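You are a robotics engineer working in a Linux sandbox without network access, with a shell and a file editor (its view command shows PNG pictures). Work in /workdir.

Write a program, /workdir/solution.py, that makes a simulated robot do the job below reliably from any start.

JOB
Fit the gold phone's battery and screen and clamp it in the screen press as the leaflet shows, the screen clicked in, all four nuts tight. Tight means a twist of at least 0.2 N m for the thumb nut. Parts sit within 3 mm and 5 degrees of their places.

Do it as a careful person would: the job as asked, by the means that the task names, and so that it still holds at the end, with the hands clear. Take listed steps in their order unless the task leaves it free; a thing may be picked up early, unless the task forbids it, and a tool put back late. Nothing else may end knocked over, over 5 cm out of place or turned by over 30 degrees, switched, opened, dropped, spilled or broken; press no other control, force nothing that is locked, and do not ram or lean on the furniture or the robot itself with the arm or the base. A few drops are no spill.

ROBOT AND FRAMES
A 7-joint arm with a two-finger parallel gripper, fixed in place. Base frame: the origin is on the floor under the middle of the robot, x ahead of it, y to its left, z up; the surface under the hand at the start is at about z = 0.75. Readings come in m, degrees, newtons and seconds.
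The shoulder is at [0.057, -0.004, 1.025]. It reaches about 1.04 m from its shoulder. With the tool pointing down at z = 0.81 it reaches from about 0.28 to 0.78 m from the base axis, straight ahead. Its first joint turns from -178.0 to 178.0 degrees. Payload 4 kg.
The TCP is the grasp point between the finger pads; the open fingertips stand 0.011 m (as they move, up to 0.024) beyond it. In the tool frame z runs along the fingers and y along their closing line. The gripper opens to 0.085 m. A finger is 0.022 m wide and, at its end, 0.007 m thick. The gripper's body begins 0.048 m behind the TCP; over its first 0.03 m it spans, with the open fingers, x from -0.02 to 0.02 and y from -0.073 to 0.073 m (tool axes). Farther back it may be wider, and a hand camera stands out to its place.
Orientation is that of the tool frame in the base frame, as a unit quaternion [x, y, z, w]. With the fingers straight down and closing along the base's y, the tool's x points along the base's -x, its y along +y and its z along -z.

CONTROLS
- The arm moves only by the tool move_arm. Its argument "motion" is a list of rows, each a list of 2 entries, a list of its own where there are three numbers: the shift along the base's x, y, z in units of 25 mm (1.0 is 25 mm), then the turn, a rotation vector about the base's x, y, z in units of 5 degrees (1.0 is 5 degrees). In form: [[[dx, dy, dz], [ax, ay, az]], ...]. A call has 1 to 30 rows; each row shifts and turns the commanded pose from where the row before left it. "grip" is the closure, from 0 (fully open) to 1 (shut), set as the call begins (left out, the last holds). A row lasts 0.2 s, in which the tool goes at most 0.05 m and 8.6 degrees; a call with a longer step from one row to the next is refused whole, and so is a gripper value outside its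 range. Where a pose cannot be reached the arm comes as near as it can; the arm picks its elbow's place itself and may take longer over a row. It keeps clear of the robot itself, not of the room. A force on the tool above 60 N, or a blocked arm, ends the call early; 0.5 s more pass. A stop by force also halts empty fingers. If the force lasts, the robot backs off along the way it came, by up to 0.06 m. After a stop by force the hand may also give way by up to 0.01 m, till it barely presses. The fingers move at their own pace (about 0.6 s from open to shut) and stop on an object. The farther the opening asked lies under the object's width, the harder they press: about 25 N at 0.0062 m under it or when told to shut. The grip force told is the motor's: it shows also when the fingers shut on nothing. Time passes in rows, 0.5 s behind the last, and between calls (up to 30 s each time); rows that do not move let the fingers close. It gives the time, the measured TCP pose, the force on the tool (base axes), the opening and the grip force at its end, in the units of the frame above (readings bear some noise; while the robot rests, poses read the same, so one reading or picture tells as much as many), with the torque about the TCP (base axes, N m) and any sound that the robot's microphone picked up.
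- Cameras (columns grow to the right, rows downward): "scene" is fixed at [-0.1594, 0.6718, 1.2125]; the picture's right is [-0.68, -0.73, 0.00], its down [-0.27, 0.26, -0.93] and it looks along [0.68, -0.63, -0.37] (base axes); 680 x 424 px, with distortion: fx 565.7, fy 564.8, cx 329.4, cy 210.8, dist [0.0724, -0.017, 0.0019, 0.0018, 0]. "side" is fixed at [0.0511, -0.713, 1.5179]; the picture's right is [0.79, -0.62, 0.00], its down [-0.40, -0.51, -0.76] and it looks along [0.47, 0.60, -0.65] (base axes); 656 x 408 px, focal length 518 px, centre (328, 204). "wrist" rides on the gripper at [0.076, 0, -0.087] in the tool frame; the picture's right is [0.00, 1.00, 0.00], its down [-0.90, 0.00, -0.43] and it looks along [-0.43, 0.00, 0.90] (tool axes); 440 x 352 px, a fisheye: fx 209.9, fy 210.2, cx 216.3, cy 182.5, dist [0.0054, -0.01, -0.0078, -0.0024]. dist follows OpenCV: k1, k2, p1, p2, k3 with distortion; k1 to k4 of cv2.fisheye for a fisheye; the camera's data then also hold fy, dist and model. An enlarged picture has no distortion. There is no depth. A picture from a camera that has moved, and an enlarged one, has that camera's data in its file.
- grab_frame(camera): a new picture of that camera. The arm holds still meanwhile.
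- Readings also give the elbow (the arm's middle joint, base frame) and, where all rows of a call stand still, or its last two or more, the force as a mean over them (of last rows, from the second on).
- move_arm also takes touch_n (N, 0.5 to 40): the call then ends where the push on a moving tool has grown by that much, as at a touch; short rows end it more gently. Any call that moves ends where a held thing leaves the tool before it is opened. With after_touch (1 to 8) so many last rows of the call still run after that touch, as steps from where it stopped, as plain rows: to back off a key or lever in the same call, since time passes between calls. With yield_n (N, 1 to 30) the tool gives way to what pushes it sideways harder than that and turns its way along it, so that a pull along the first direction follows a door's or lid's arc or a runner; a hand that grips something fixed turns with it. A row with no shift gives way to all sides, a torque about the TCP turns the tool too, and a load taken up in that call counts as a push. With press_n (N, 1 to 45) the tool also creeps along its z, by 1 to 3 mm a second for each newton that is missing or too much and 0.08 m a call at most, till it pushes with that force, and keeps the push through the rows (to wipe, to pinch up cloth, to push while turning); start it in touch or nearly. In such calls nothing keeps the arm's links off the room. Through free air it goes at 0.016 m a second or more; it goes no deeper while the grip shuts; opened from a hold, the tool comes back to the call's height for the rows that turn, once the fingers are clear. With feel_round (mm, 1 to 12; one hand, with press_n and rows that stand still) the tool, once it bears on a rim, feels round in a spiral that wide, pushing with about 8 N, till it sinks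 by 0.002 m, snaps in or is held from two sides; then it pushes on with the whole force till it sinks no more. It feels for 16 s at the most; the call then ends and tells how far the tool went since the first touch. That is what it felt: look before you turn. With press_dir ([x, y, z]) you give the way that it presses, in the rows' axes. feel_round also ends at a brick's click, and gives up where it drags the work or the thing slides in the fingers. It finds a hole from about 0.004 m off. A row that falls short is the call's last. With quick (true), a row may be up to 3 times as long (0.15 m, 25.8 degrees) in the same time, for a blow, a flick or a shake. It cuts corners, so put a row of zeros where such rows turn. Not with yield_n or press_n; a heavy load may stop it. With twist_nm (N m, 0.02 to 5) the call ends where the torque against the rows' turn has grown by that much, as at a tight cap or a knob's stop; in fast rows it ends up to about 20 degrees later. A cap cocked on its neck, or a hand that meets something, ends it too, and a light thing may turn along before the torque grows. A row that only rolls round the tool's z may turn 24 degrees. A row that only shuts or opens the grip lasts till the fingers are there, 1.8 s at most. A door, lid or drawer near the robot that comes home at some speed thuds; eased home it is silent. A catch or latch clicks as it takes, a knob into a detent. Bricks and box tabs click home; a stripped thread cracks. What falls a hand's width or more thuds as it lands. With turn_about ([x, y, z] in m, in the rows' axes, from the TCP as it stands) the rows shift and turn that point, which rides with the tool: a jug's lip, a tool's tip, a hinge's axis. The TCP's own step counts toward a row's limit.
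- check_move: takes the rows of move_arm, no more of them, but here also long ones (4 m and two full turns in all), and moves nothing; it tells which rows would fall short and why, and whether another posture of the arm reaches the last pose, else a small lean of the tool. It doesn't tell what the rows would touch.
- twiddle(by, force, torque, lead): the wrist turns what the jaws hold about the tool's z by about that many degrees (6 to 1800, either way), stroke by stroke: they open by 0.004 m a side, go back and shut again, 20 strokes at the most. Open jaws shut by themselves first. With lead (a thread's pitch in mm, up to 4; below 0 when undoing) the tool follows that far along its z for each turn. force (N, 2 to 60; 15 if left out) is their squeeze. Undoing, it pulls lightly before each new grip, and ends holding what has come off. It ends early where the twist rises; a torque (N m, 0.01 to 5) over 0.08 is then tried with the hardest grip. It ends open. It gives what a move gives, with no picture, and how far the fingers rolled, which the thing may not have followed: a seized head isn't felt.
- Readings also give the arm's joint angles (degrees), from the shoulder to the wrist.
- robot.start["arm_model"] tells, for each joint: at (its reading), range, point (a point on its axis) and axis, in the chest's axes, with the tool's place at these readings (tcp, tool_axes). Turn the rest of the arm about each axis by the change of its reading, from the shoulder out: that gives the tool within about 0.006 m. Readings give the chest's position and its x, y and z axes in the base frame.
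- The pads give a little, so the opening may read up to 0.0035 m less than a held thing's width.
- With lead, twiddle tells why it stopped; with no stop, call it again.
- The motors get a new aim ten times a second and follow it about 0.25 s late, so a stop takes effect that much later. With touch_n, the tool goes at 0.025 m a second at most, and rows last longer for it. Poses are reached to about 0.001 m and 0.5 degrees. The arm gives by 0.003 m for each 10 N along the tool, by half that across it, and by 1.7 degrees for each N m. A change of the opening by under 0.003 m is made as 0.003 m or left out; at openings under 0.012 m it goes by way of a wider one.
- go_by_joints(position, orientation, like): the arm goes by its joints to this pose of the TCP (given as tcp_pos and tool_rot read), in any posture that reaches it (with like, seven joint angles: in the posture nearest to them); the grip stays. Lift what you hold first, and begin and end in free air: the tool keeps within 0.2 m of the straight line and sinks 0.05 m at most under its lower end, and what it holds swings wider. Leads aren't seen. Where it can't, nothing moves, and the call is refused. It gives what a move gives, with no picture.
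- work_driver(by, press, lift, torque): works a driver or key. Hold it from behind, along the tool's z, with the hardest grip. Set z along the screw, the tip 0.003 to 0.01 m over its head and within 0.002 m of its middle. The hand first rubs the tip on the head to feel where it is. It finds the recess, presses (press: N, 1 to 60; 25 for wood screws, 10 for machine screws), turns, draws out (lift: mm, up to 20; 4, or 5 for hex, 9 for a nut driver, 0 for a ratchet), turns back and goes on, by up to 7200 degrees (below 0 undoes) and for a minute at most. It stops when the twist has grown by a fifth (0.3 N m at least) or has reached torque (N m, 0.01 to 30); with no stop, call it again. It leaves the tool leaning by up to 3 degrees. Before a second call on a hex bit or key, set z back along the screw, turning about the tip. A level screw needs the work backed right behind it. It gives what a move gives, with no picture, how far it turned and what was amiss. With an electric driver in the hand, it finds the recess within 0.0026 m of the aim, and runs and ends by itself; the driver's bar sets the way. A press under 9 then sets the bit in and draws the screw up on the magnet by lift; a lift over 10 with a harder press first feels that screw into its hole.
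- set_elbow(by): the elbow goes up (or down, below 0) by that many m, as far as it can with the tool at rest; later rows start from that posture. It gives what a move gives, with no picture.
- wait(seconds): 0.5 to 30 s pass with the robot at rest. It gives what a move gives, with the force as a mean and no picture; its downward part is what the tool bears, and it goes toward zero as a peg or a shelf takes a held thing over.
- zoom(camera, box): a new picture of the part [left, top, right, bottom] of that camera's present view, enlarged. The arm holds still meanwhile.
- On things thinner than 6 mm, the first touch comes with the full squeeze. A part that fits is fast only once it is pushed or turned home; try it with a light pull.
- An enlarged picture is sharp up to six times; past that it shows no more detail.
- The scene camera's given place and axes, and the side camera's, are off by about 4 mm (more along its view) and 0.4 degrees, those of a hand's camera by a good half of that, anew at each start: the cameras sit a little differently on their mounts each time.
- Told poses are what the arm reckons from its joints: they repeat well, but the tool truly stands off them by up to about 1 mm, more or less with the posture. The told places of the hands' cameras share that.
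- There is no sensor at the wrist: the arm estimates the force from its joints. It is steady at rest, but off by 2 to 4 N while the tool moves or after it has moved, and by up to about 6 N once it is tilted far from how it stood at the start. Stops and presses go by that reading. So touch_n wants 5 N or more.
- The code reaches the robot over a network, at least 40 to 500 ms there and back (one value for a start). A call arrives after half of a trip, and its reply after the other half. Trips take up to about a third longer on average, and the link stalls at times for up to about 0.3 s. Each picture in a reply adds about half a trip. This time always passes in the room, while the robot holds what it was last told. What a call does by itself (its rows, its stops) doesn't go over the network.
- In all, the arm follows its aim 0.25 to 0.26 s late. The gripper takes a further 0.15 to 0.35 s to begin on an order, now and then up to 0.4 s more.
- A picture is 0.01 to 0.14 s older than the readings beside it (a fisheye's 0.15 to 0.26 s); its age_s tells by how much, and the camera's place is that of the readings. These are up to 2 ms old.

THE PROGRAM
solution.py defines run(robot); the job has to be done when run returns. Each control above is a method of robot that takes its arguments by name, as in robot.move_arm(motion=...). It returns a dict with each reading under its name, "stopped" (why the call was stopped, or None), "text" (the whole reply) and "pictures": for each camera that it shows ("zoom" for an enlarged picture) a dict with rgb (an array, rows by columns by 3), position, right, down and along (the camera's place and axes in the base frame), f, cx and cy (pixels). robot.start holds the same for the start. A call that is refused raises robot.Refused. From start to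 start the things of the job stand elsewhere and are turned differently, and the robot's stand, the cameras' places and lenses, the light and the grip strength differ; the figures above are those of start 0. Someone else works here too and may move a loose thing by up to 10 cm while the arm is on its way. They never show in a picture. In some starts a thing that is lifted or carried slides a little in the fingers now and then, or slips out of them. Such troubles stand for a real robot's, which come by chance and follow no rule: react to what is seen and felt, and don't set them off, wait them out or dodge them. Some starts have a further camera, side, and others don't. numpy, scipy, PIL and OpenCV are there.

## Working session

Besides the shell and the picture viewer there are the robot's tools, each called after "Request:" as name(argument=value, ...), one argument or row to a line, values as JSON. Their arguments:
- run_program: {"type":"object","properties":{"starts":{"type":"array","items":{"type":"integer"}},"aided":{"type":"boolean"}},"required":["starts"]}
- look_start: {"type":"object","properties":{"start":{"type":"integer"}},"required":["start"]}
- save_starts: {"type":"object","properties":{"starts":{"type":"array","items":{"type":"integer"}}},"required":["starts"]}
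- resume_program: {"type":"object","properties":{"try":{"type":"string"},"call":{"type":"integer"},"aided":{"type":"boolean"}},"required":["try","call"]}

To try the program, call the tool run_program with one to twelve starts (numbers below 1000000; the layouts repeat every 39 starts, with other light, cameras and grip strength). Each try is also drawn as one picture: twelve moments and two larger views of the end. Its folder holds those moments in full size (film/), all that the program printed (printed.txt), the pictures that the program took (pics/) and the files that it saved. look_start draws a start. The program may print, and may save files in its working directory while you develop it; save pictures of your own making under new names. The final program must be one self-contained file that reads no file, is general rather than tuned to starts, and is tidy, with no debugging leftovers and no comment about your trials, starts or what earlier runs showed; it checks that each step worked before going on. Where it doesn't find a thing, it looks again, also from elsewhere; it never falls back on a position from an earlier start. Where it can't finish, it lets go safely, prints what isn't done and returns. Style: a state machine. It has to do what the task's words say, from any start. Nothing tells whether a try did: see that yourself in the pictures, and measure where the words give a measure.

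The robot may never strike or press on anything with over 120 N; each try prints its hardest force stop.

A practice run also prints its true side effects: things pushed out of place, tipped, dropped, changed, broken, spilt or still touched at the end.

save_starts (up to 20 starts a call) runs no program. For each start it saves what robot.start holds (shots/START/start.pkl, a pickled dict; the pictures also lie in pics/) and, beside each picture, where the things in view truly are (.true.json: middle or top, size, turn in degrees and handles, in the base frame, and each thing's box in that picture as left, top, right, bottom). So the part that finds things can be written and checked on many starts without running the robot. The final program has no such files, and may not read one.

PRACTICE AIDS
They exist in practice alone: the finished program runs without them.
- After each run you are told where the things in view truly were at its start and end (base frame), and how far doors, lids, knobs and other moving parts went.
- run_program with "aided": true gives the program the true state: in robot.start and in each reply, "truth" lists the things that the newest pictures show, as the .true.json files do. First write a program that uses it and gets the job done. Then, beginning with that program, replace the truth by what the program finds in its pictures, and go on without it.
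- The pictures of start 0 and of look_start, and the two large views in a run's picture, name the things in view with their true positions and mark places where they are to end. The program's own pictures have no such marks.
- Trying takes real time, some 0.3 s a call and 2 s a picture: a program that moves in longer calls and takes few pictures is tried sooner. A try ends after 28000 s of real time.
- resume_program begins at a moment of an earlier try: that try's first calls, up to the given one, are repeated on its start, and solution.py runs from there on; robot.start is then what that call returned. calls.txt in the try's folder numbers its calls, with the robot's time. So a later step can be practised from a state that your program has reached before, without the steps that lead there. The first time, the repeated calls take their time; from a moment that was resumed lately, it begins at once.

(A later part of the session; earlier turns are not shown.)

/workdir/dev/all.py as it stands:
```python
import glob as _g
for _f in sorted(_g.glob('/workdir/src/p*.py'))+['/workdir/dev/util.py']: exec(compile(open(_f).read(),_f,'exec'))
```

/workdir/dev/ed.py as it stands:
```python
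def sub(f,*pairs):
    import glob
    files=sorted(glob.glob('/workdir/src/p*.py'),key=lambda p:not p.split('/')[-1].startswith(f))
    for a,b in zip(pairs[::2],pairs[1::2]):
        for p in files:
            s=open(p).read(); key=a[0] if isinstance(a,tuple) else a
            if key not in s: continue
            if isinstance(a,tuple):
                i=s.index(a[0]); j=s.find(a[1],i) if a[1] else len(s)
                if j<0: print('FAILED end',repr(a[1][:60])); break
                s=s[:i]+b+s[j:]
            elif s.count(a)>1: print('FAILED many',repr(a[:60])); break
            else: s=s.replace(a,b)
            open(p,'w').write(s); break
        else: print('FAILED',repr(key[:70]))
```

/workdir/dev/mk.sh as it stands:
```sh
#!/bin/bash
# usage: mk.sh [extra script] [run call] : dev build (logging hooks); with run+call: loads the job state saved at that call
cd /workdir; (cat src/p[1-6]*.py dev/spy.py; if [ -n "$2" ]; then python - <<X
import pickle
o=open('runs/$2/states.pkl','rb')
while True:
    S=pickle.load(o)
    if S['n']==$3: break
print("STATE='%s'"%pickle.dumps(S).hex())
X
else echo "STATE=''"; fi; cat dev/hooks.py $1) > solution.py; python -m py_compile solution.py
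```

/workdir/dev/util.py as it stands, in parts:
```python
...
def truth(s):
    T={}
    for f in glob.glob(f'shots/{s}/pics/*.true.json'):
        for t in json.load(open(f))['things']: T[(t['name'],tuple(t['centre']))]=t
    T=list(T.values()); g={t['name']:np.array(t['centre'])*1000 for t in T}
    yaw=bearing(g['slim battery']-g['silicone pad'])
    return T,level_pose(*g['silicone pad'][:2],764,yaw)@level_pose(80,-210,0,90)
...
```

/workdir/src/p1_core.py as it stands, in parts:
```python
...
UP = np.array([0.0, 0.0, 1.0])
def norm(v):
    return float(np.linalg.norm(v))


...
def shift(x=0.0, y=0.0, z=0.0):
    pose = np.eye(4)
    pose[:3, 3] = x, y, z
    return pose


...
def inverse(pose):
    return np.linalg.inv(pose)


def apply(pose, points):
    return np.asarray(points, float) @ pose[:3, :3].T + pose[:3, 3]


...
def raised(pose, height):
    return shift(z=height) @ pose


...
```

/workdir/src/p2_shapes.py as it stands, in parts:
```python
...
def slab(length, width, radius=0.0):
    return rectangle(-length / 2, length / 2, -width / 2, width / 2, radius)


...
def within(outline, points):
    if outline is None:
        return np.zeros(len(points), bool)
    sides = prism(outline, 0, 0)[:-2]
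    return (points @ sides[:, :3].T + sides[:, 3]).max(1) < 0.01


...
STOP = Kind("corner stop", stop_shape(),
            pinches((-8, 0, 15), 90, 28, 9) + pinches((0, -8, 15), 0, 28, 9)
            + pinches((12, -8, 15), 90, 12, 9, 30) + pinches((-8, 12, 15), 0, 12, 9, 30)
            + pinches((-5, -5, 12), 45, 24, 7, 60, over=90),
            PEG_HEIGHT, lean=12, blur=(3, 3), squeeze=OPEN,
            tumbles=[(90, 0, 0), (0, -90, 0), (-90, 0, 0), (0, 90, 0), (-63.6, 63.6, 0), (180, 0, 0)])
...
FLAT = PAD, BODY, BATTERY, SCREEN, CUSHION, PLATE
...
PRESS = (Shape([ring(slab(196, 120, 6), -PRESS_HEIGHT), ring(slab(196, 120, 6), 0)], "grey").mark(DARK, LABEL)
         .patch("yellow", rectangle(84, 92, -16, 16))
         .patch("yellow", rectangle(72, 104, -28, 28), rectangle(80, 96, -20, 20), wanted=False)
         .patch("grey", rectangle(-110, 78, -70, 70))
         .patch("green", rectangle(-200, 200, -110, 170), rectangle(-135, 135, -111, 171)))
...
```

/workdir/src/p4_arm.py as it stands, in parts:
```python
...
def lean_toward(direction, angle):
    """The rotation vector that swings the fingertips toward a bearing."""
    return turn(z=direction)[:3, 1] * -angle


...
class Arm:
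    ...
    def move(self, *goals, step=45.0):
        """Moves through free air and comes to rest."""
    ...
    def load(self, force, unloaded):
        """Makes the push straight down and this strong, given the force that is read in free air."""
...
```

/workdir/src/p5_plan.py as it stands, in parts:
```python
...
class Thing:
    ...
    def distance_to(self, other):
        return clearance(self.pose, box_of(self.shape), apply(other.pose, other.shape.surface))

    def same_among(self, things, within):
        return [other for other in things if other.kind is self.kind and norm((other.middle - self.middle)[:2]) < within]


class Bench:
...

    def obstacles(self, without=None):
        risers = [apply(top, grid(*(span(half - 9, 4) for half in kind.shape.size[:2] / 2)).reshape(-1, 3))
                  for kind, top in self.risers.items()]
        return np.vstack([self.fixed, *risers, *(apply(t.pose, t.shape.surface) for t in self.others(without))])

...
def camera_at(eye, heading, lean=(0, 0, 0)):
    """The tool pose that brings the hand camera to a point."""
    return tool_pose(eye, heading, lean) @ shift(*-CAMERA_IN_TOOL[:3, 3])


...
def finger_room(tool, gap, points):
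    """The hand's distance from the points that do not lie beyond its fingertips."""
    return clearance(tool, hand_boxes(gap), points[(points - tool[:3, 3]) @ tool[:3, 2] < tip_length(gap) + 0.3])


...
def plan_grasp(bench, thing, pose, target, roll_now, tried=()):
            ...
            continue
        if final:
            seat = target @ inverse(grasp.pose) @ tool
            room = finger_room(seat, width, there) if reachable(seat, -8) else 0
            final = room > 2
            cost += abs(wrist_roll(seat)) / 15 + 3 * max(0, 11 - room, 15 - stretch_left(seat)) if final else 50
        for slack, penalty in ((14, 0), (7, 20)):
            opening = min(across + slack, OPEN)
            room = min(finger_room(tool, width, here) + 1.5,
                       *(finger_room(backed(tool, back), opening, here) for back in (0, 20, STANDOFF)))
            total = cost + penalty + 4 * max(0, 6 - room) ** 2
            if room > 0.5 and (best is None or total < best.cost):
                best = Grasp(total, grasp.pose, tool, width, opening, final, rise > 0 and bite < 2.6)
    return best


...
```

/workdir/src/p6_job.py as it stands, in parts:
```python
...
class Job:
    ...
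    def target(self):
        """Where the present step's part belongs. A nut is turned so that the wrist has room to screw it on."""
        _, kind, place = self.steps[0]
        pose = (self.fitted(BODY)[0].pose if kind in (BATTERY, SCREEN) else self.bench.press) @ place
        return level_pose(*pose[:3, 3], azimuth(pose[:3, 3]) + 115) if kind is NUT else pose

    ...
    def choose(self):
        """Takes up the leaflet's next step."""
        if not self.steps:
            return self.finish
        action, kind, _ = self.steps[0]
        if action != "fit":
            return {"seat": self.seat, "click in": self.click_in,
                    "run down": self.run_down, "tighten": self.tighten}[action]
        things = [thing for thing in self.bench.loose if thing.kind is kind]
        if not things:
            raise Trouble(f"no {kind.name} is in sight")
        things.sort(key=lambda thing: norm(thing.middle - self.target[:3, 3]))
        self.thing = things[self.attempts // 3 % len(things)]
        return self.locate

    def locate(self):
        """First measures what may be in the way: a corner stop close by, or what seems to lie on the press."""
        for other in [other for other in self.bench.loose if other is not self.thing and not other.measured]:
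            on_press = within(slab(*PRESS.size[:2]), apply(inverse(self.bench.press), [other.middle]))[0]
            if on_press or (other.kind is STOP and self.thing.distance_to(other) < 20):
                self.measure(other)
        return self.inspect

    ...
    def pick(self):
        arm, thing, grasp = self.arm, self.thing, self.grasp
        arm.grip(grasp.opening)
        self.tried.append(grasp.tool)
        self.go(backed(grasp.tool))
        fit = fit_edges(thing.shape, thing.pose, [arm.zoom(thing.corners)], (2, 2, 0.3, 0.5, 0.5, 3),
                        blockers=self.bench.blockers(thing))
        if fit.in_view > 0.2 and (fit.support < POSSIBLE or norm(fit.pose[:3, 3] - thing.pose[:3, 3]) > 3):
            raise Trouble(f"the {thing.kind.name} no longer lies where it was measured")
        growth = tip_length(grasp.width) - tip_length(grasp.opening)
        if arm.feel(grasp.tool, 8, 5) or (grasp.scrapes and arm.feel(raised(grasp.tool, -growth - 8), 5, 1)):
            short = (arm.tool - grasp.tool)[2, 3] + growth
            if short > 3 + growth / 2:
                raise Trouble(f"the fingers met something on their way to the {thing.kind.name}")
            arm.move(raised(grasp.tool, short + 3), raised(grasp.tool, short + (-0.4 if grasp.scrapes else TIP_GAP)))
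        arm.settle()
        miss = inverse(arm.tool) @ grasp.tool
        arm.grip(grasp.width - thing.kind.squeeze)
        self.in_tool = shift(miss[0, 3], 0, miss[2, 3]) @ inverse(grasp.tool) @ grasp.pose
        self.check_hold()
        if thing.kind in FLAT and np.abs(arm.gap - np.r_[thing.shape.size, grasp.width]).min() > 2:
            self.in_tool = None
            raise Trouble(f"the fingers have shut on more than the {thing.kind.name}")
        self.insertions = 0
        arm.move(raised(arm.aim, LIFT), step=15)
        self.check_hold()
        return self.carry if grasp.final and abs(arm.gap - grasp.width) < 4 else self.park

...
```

```bash
cd /workdir && export OMP_NUM_THREADS=1 && cat > /tmp/e.py <<'E'
exec(open('dev/ed.py').read())
sub('p6', """        if thing.kind in FLAT and np.abs(arm.gap - np.r_[thing.shape.size, grasp.width]).min() > 2:
""", """        if thing.kind in FLAT and not any(-3.6 < arm.gap - width < 2 for width in (*thing.shape.size, grasp.width)):
""")
sub('p6', """        things.sort(key=lambda thing: norm(thing.middle - self.target[:3, 3]))
""", """        things = list(filter(self.bench.on_press, things)) or things
        things.sort(key=lambda thing: norm(thing.middle - self.target[:3, 3]))
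""")
sub('p6', """            on_press = within(slab(*PRESS.size[:2]), apply(inverse(self.bench.press), [other.middle]))[0]
            if on_press or (other.kind is STOP and self.thing.distance_to(other) < 20):
""", """            if self.bench.on_press(other) or (other.kind is STOP and self.thing.distance_to(other) < 20):
""")
sub('p6', '''        """Takes up the leaflet's next step."""
''', '''        """Takes up the leaflet's next step. A part that has fallen on the press goes first, as it is in the way."""
''')
sub('p5', """    def obstacles(self, without=None):
""", """    def on_press(self, thing):
        return within(slab(*PRESS.size[:2]), apply(inverse(self.press), [thing.middle]))[0]

    def obstacles(self, without=None):
""")
sub('p5', """            room = min(finger_room(tool, width, here) + 1.5,
""", """            room = min(*(finger_room(raised(tool, lift), width, here) + 1.5 * (not lift) for lift in (0, 15, 30)),
""")
E
python /tmp/e.py; cat dev/g1.py | head -30; cat dev/g4.py | head -50
```

```text
exec(open('dev/all.py').read())
NAMES={'silicone pad':PAD,'phone body':BODY,'slim battery':BATTERY,'pressure plate':PLATE,'rubber cushion':CUSHION,'phone screen':SCREEN,'corner stop':STOP,'thumb nut':NUT,'clamp bar':BAR}
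def bench_true(s):
    T,P=truth(s); b=Bench(P)
    for t in T:
        k=NAMES[t['name']]; th=Thing(k,level_pose(*np.array(t['centre'])*1000-k.shape.middle,t['yaw']+(90 if k is BAR else 180))); b.loose.append(th)
        if k in FLAT: th.pose[2,3]=RISER_Z; b.risers[k]=th.pose
    return b
def target_for(b,k):
    P=b.press
    if k is NUT: p=apply(P,(28,48,45)); return level_pose(*p,azimuth(p)+115)
    return raised(P,5*(k in(BATTERY,SCREEN)))@[s for s in STEPS if s.kind is k][0].place
if __name__=='__main__':
  for s in range(int(sys.argv[1]),int(sys.argv[2])):
    b=bench_true(s); out=[]; t0=time.time()
    for th in sorted(b.loose,key=lambda t:[x.kind for x in STEPS].index(t.kind)):
        g=plan_grasp(b,th,th.pose,target_for(b,th.kind),0)
        r=norm((th.middle-SHOULDER)[:2])
        if g is None: out.append(f'{th.kind.name} r{r:.0f} NONE')
        elif g.cost>55:
            txt=f'{th.kind.name.split()[-1]} r{r:.0f} c{g.cost:.0f}{"F" if g.final else ""}'
            if not g.final:
                try:
                    it=inverse(g.tool)@g.pose; t=plan_parking(b,th,it,g.width+12,raised(g.tool,40),target_for(b,th.kind)); g2=plan_grasp(b,th,t@it,target_for(b,th.kind),0); txt+='>%s'%(g2 and '%.0f%s'%(g2.cost,'F'*bool(g2.final)))
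                except Trouble: txt+=' NOPARK'
            out.append(txt)
        b.loose.remove(th)
    print(s,'%.0fs'%(time.time()-t0),' | '.join(out))
# random drop poses: is there a grasp / push / parking chain?
exec(open('dev/g1.py').read().split("if __name__")[0])
import collections
rng=np.random.default_rng(int(sys.argv[1])); N=int(sys.argv[2]); tally=collections.Counter(); t0=time.time()
FIT=[i for i,s in enumerate(STEPS) if s.action=='fit']
def scene(s,i):
    b=bench_true(s); J=Job.__new__(Job); J.bench=b
    for j in FIT:
        J.steps=list(STEPS[j:]); k=STEPS[j].kind; tg=J.target
        th=min([t for t in b.loose if t.kind is k],key=lambda t:norm(t.middle-tg[:3,3]))
        if j==i: return b,th,tg
        b.loose.remove(th); th.pose=tg; b.fitted.append(th)
def settle(b,th,xy,rot):
    pts=b.obstacles(th); pose=shift(*xy,800)@rot@shift(*-th.shape.middle); c=apply(pose,th.shape.corners)
    l=apply(inverse(b.press),[*xy,0]); on=abs(l[0])<92 and abs(l[1])<54
    foot=b.press[2,3] if on else b.floors(c).max()
    pose=raised(pose,foot-c[:,2].min()); d=cKDTree(pts[pts[:,2]>foot+1,:2]).query(apply(pose,th.shape.surface)[:,:2])[0].min()
    return pose if d>2.9 else None
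REAL={STOP:[0,0,1,2,3,4,5,6,6],NUT:[0,0,1,1,3,6,6],BAR:[0,0,0,3]}
if __name__=='__main__':
  for n in range(N):
    s=int(rng.integers(20)); i=int(rng.choice(FIT if len(sys.argv)<4 else eval(sys.argv[3]))); b,th,tg=scene(s,i); k=th.kind
    for _ in range(200):
        u=rng.uniform(); xy=(th.middle*(1-u)+tg[:3,3]*u)[:2]+rng.normal(0,22,2)
        r=int(rng.choice(REAL.get(k,[0]))); yaw=rng.uniform(0,360) if k not in FLAT else bearing(th.pose[:3,0])+rng.normal(0,20)
        pose=settle(b,th,xy,turn(z=yaw)@(turn(x=180) if len(sys.argv)>4 else k.rests[r]))
        if pose is not None and apply(inverse(b.press),pose[:3,3])[1]<215: break
    else: continue
    th.pose=pose; chain=''; first=pp(pose,b.press)
    try:
        for _ in range(7):
            g=plan_grasp(b,th,th.pose,tg,0)
            if g is None: w=plan_push(b,th,0)[2]; th.pose=shift(*w)@th.pose; chain+='U'
            elif g.final: chain+='F'; break
            else:
                it=inverse(g.tool)@g.pose; h=handiest_rest(k,it); th.pose=plan_parking(b,th,it,g.width+12,raised(g.tool,40),tg)@it; chain+=str(h)
                th.pose=settled(th,th.pose)
    except Trouble as e: chain+='!'+str(e)[-22:]
    tally[k.name[-5:],r,chain]+=1
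    if not chain.endswith('F') or len(chain)>4: print(s,i,k.name[-5:],r,first,chain)
  print(' | '.join(f'{a}{b}:{c}x{n}' for (a,b,c),n in sorted(tally.items())),'%.0fs'%(time.time()-t0))
```

```bash
cd /workdir && export OMP_NUM_THREADS=1 && for f in runs/0{16,17,18,19,20,21,22,23}*/log.txt; do awk -v f=$(echo $f | sed -E 's/runs.0//; s/_start/s/; s/.log.txt//') '/^== /{st=$2; k=$0; sub(/ \[.*/,"",k); sub(/.* /,"",k)} /TROUBLE.*left the tool/{o=o" "k":"st} /^== pick/{n++} END{print f, n, o}' $f; done | cut -c1-120 | column -c 200 | head -50; python dev/g1.py 0 20 | cut -c1-170
```

```text
0 11s 
1 11s stop r564 c63F
2 23s bar r814 c161>9F | nut r748 c69>11F
3 23s bar r817 c78>8F | nut r522 c66F
4 22s bar r763 c121>8F
5 23s bar r791 c107>6F | nut r826 c83>10F
6 23s stop r816 c84>10F | bar r809 c160>9F
7 23s bar r876 c119>9F | nut r726 c61>10F
8 12s 
9 25s bar r776 c118>9F | nut r757 c87>10F
10 34s stop r714 c99>12F | bar r751 c82>24F | bar r827 c125>8F
11 34s stop r625 c74>13F | bar r737 c84>10F | bar r861 c91>8F
12 36s bar r783 c121>10F | bar r894 c198>8F
13 26s bar r773 c91>24F | nut r839 c136>11F | nut r750 c68>11F
14 12s 
15 23s bar r758 c91>8F
16 28s bar r605 c92>24F | nut r675 c72>11F
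17 21s bar r850 c97>10F
18 12s 
19 13s nut r807 c94>11Fbash: column: command not found
```

```bash
cd /workdir && for f in runs/0{16,17,18,19,20,21,22,23}*/log.txt; do awk -v f=$(echo $f | sed -E 's/runs.0//; s/_start/s/; s/.log.txt//') '/^== /{st=$2; k=$0; sub(/ \[.*/,"",k); sub(/.* /,"",k)} /TROUBLE.*left the tool/{o=o" "k":"st} /^== pick/{n++} END{printf "%s(%d)%s | ", f, n, o}' $f; done | cut -c1-3000
```

```text
16s0(24) screen:pick nut:pick nut:pick | 16s1(4) | 16s12(33) body:carry battery:insert nut:pick nut:pick | 16s2(8) | 16s3(20) nut:pick nut:pick | 16s4(13) | 16s6(24) nut:pick | 16s7(15) | 17s1(0) | 17s10(0) | 17s11(0) | 17s13(0) | 17s14(0) | 17s2(0) | 17s3(0) | 17s4(0) | 17s5(0) | 17s7(0) | 17s8(0) | 17s9(0) | 18s14(7) | 18s2(8) stop:drag | 19s1(23) | 19s10(28) battery:pick | 19s11(21) stop:pick | 19s13(33) | 19s14(19) | 19s2(47) stop:insert stop:pick pad:carry | 19s3(37) bar:pick bar:park | 19s4(16) | 19s5(18) | 19s7(18) nut:take_off | 19s8(18) | 19s9(21) nut:take_off nut:park nut:take_off nut:insert nut:pick | 20s1(10) | 20s10(24) | 20s11(6) | 20s12(10) pad:carry | 20s13(7) | 20s15(6) | 20s16(12) body:park body:pick | 20s17(16) | 20s18(25) stop:carry battery:carry battery:pick nut:carry nut:pick nut:carry | 20s3(7) | 20s4(6) | 20s6(7) | 21s0(0) | 21s13(5) screen:pick screen:pick | 21s4(0) | 21s6(2) | 22s1(5) | 22s10(23) stop:carry stop:carry battery:pick battery:pick | 22s11(47) nut:carry | 22s12(26) nut:pick nut:pick | 22s13(20) | 22s15(20) stop:carry | 22s16(21) bar:pick bar:pick | 22s17(18) body:carry | 22s19(24) pad:carry screen:carry | 22s3(35) | 22s4(16) | 22s6(20) | 23s39(28) | 23s40(20) | 23s41(29) | 23s44(4) | 23s46(25) | 23s47(26) | 23s48(11) stop:carry | 23s53(30) nut:park nut:park | 23s57(26) | 23s58(34) | 
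```

```bash
cd /workdir && cat src/p1_core.py | head -60; sed -n 1,59p src/p4_arm.py; python dev/names.py
```

```text
"""Fits a phone's battery and screen and clamps the phone in the screen press.

Lengths are in mm, angles in degrees, and a pose is a 4 x 4 matrix.
"""
import itertools
from collections import namedtuple

import cv2
import numpy as np
from scipy import ndimage
from scipy.optimize import least_squares
from scipy.spatial import cKDTree
from scipy.spatial.transform import Rotation

TABLE_Z = 750.0
MAT_Z = TABLE_Z + 3.0
RISER_Z = MAT_Z + 8.0
PRESS_HEIGHT, PEG_HEIGHT, STOP_HEIGHT, STUD_HEIGHT = 14.0, 8.0, 24.0, 48.0
OPEN = 85.0


class Trouble(Exception):
    """A step did not go as planned and may be tried again."""


# ---------------------------------------------------------------- geometry

UP = np.array([0.0, 0.0, 1.0])


def norm(v):
    return float(np.linalg.norm(v))


def unit(v):
    v = np.asarray(v, float)
    return v / np.maximum(np.linalg.norm(v, axis=-1, keepdims=True), 1e-9)


def wrap(angle):
    return (angle + 180.0) % 360.0 - 180.0


def bearing(v):
    return float(np.degrees(np.arctan2(v[1], v[0])))


def angle_between(a, b):
    return float(np.degrees(np.arccos(np.clip(unit(a) @ unit(b), -1, 1))))


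def shift(x=0.0, y=0.0, z=0.0):
    pose = np.eye(4)
    pose[:3, 3] = x, y, z
    return pose


def turn(x=0.0, y=0.0, z=0.0):
    """The pose of a rotation vector."""
    pose = np.eye(4)


# ---------------------------------------------------------------- the arm

SHOULDER = np.array([60.0, 0.0, 1025.0])
UPPER_ARM, FOREARM, WRIST_TO_TCP = 421.0, 314.0, 309.5
GIVE = 0.5  # mm by which the tool stays behind its aim for each newton of push
STILL = [[0, 0, 0], [0, 0, 0]]


def azimuth(point):
    return bearing(point - SHOULDER)


def tool_pose(point, heading, lean=(0, 0, 0)):
    """The tool pointing down with its camera toward a heading, then leant by a level rotation vector."""
    return shift(*point) @ turn(*lean) @ turn(z=heading) @ turn(x=180)


def lean_toward(direction, angle):
    """The rotation vector that swings the fingertips toward a bearing."""
    return turn(z=direction)[:3, 1] * -angle


def attitude(tool, roll=0.0):
    """The heading and the lean of a tool pose, with the wrist's roll taken nearest to a given one."""
    lean = swing(-UP, tool[:3, 2])
    near = azimuth(tool[:3, 3]) + roll
    return near + wrap(bearing((turn(*-lean) @ tool)[:3, 0]) - near), lean


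def wrist_roll(tool):
    return attitude(tool)[0] - azimuth(tool[:3, 3])


def wrist_of(tool):
    """The wrist's place as seen from the shoulder."""
    return tool[:3, 3] - WRIST_TO_TCP * tool[:3, 2] - SHOULDER


def stretch_left(tool):
    return UPPER_ARM + FOREARM - norm(wrist_of(tool))


def eased(tool):
    """A pose at the end of the arm's reach, leant about the fingertips by the little that keeps the elbow bent."""
    lean = np.clip((9 - stretch_left(tool)) / 5.5, 0, 5)
    return turned_about(tool, apply(tool, (0, 0, 20)), lean_toward(azimuth(tool[:3, 3]), lean))


def reachable(tool, spare=12):
    """Whether the arm takes a pose with its elbow up and its joints away from their ends."""
    wrist = wrist_of(tool)
    distance = min(norm(wrist), UPPER_ARM + FOREARM - 9)
    if distance < 250 or stretch_left(tool) < spare:
        return False
    at_wrist, at_shoulder = (np.degrees(np.arccos((distance ** 2 + near ** 2 - far ** 2) / (2 * distance * near)))
                             for near, far in ((FOREARM, UPPER_ARM), (UPPER_ARM, FOREARM)))
    pitch = np.degrees(np.arctan2(tool[:2, 2] @ unit(wrist[:2]), -tool[2, 2]))
undefined ['refusal', 'trouble']
unused ['__init__', '_'] []
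long [(1050, 121), (1428, 122), (1674, 122)]
```

```bash
cd /workdir && export OMP_NUM_THREADS=1 && cat src/p*.py | awk 'length>120'; ls runs/022_start12/pics | head -5; cat dev/mont.py | head -20; sed -n 1,60p src/p3_vision.py
```

```text
        return [other for other in things if other.kind is self.kind and norm((other.middle - self.middle)[:2]) < within]
        taken = any(core.query(apply(other.pose, other.shape.surface * 0.7)[:, :2])[0].min() < 2 for other in bench.loose)
            arm.move(camera_at(centre + UP * 230, outward + roll, lean_toward(outward + direction, lean)) @ shift(offset))
000_scene.json
000_scene.png
000_side.json
000_side.png
000_wrist.json
import sys,glob
from PIL import Image, ImageDraw
# usage: mont.py out cols size files...
out,cols,size=sys.argv[1],int(sys.argv[2]),int(sys.argv[3]); fs=sys.argv[4:]
ims=[Image.open(f).convert('RGB') for f in fs]
ims=[i.resize((size,int(i.height*size/i.width)),Image.LANCZOS) for i in ims]
H=max(i.height for i in ims); rows=(len(ims)+cols-1)//cols
m=Image.new('RGB',(size*cols,H*rows))
for j,i in enumerate(ims):
    ImageDraw.Draw(i).text((3,3),fs[j].split('/')[-1],fill=(255,255,0)); m.paste(i,((j%cols)*size,(j//cols)*H))
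m.save(out)


# ---------------------------------------------------------------- finding things

class Map:
    """Pictures laid flat on a level plane of a frame, each place as the steepest view shows it."""

    def __init__(self, pictures, frame, bounds, blockers=(), step=2.0):
        self.frame, self.step = frame, step
        self.local = grid(np.arange(bounds[0], bounds[1], step), np.arange(bounds[2], bounds[3], step))
        points = apply(frame, self.local)
        self.rgb, self.sight = np.zeros(points.shape, np.float32), np.zeros(points.shape)
        for picture in pictures:
            pixels, sight = picture.project(points), unit(picture.eye - points)
            better = picture.contains(pixels) & (sight[..., 2] > np.maximum(self.sight[..., 2], 0.45))
            solids = [*blockers, *hand_solids(picture.tool, picture.gap)]
            better[better] = ~hidden(points[better], picture.eye, solids, 3.0)
            self.rgb[better], self.sight[better] = picture.sample(pixels)[better], sight[better]
        self.seen = self.sight[..., 2] > 0

    def _patch_kernel(self, outline, hole, yaw):
        half = int(np.linalg.norm(outline, axis=1).max() / self.step) + 1
        fine = np.zeros((4 * (2 * half + 1),) * 2, np.float32)
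        for polygon, value in ((outline, 1.0), (hole, 0.0)):
            if polygon is not None:
                corners = (polygon @ turn(z=yaw)[:2, :2].T / self.step + half + 0.5) * 4 - 0.5
                cv2.fillPoly(fine, [np.round(corners).astype(np.int32)], value)
        kernel = cv2.resize(fine, None, fx=0.25, fy=0.25, interpolation=cv2.INTER_AREA)
        return kernel / kernel.sum()

    def _layer(self, colour):
        if colour != EDGE:
            return likeness(self.rgb, colour)
        change = cv2.morphologyEx(cv2.blur(self.rgb, (2, 2)), cv2.MORPH_GRADIENT, np.ones((3, 3))).max(-1)
        return np.clip((change - 7) / 15, 0, 1)

    def spot(self, shape, yaws, least, most=8):
        """The best matches of a shape's coloured patches, as (score, pose of its top, line of sight)."""
        seen = self.seen.astype(np.float32)
        layers = {colour: np.dstack([self._layer(colour) * seen, seen]) for colour, *_ in shape.patches}
        best, best_yaw = np.zeros_like(seen), np.zeros_like(seen)
        for yaw in yaws:
            score = seen.copy()
            for colour, outline, hole, wanted in shape.patches:
                sums = cv2.filter2D(layers[colour], -1, self._patch_kernel(outline, hole, yaw),
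                                    borderType=cv2.BORDER_CONSTANT)
                share = sums[..., 0] / np.maximum(sums[..., 1], 0.8 if wanted else 0.05)
                score *= share if wanted else (1 - share) ** 2
            best_yaw[score > best] = yaw
            best = np.maximum(best, score)
        best = cv2.GaussianBlur(best, (0, 0), 1.0) * seen
        found = []
        while len(found) < most and best.max() >= least:
            index = np.unravel_index(best.argmax(), best.shape)
            pose = level_pose(*self.local[index], best_yaw[index])
            found.append((float(best[index]), self.frame @ pose, self.sight[index]))
            near = np.abs(apply(inverse(pose), self.local))[..., :2] < shape.size[:2] * 0.6 + 6
            best[near.all(-1)] = 0
        return found
```

```bash
cd /workdir && export OMP_NUM_THREADS=1 && cat > /tmp/e.py <<'E'
exec(open('dev/ed.py').read())
sub('p5', """    def same_among(self, things, within):
        return [other for other in things if other.kind is self.kind and norm((other.middle - self.middle)[:2]) < within]
""", """    def same_among(self, things, near):
        return [other for other in things if other.kind is self.kind and norm((other.middle - self.middle)[:2]) < near]
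""")
sub('p5', """        taken = any(core.query(apply(other.pose, other.shape.surface * 0.7)[:, :2])[0].min() < 2 for other in bench.loose)
""", """        taken = any(core.query(apply(other.pose, other.shape.surface * 0.7)[:, :2])[0].min() < 2
                    for other in bench.loose)
""")
sub('p6', """            arm.move(camera_at(centre + UP * 230, outward + roll, lean_toward(outward + direction, lean)) @ shift(offset))
""", """            view = camera_at(centre + UP * 230, outward + roll, lean_toward(outward + direction, lean))
            arm.move(view @ shift(offset))
""")
E
python /tmp/e.py; python dev/names.py
cat > /tmp/lf.py <<'E'
exec(open('dev/all.py').read())
import pickle
ims=[]
for s in (0,3,7,9,12,14,17,19):
    T,P=truth(s); S=pickle.load(open(f'shots/{s}/start.pkl','rb')); p=S['pictures']['scene']
    X,V=np.meshgrid(np.linspace(215,-215,330),np.linspace(280,0,220))
    W=apply(P,np.stack([X,-138-V/2,V-14],-1))/1000-np.array(p['position'])
    c=np.stack([W@np.array(p[k]) for k in('right','down','along')],-1)
    u,_=cv2.projectPoints(c.reshape(-1,3),np.zeros(3),np.zeros(3),np.array([[p['f'],0,p['cx']],[0,p.get('fy',p['f']),p['cy']],[0,0,1.]]),np.array(p.get('dist',[0]*5),float))
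    u=u.reshape(220,330,2).astype(np.float32); ims.append(cv2.remap(np.asarray(p['rgb'],np.uint8),u[...,0],u[...,1],cv2.INTER_CUBIC))
from PIL import Image
Image.fromarray(np.vstack([np.hstack(ims[:4]),np.hstack(ims[4:])])).save('pics/a.png')
E
rm -f pics/a.png; python /tmp/lf.py 2>&1 | tail -3
```

```text
undefined ['refusal', 'trouble']
unused ['_', '__init__'] []
long []
```

View /workdir/pics/a.png

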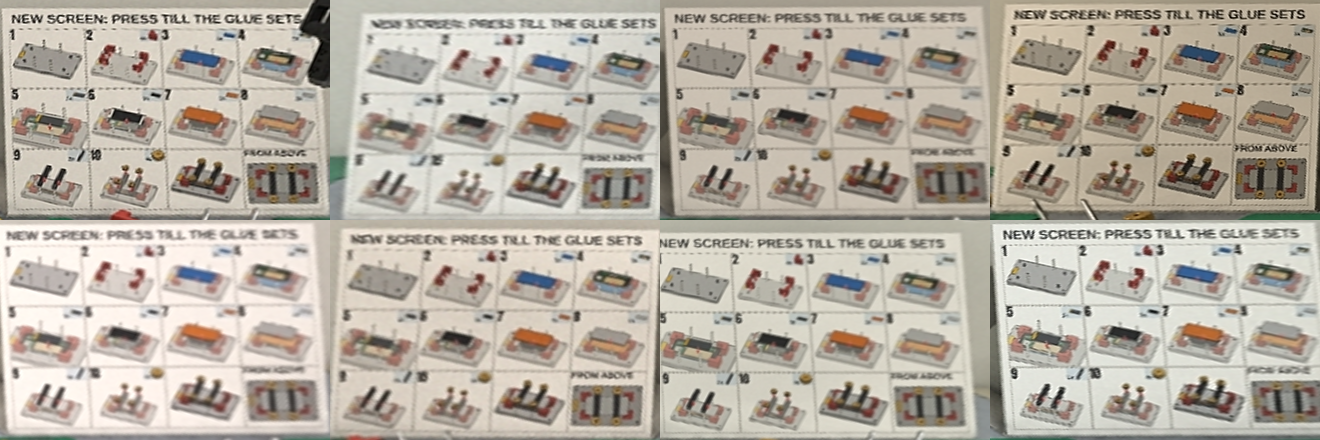

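```bash
cd /workdir && cp -r src src_old6 && dev/mk.sh && python -c "import ast;ast.parse(open('solution.py').read())" && tail -5 solution.py
```

```text
    try: J.run()
    except SystemExit: pass
    except Exception:
        say(traceback.format_exc()); print(traceback.format_exc()[-600:])
    say('END cpu', time.process_time())
```

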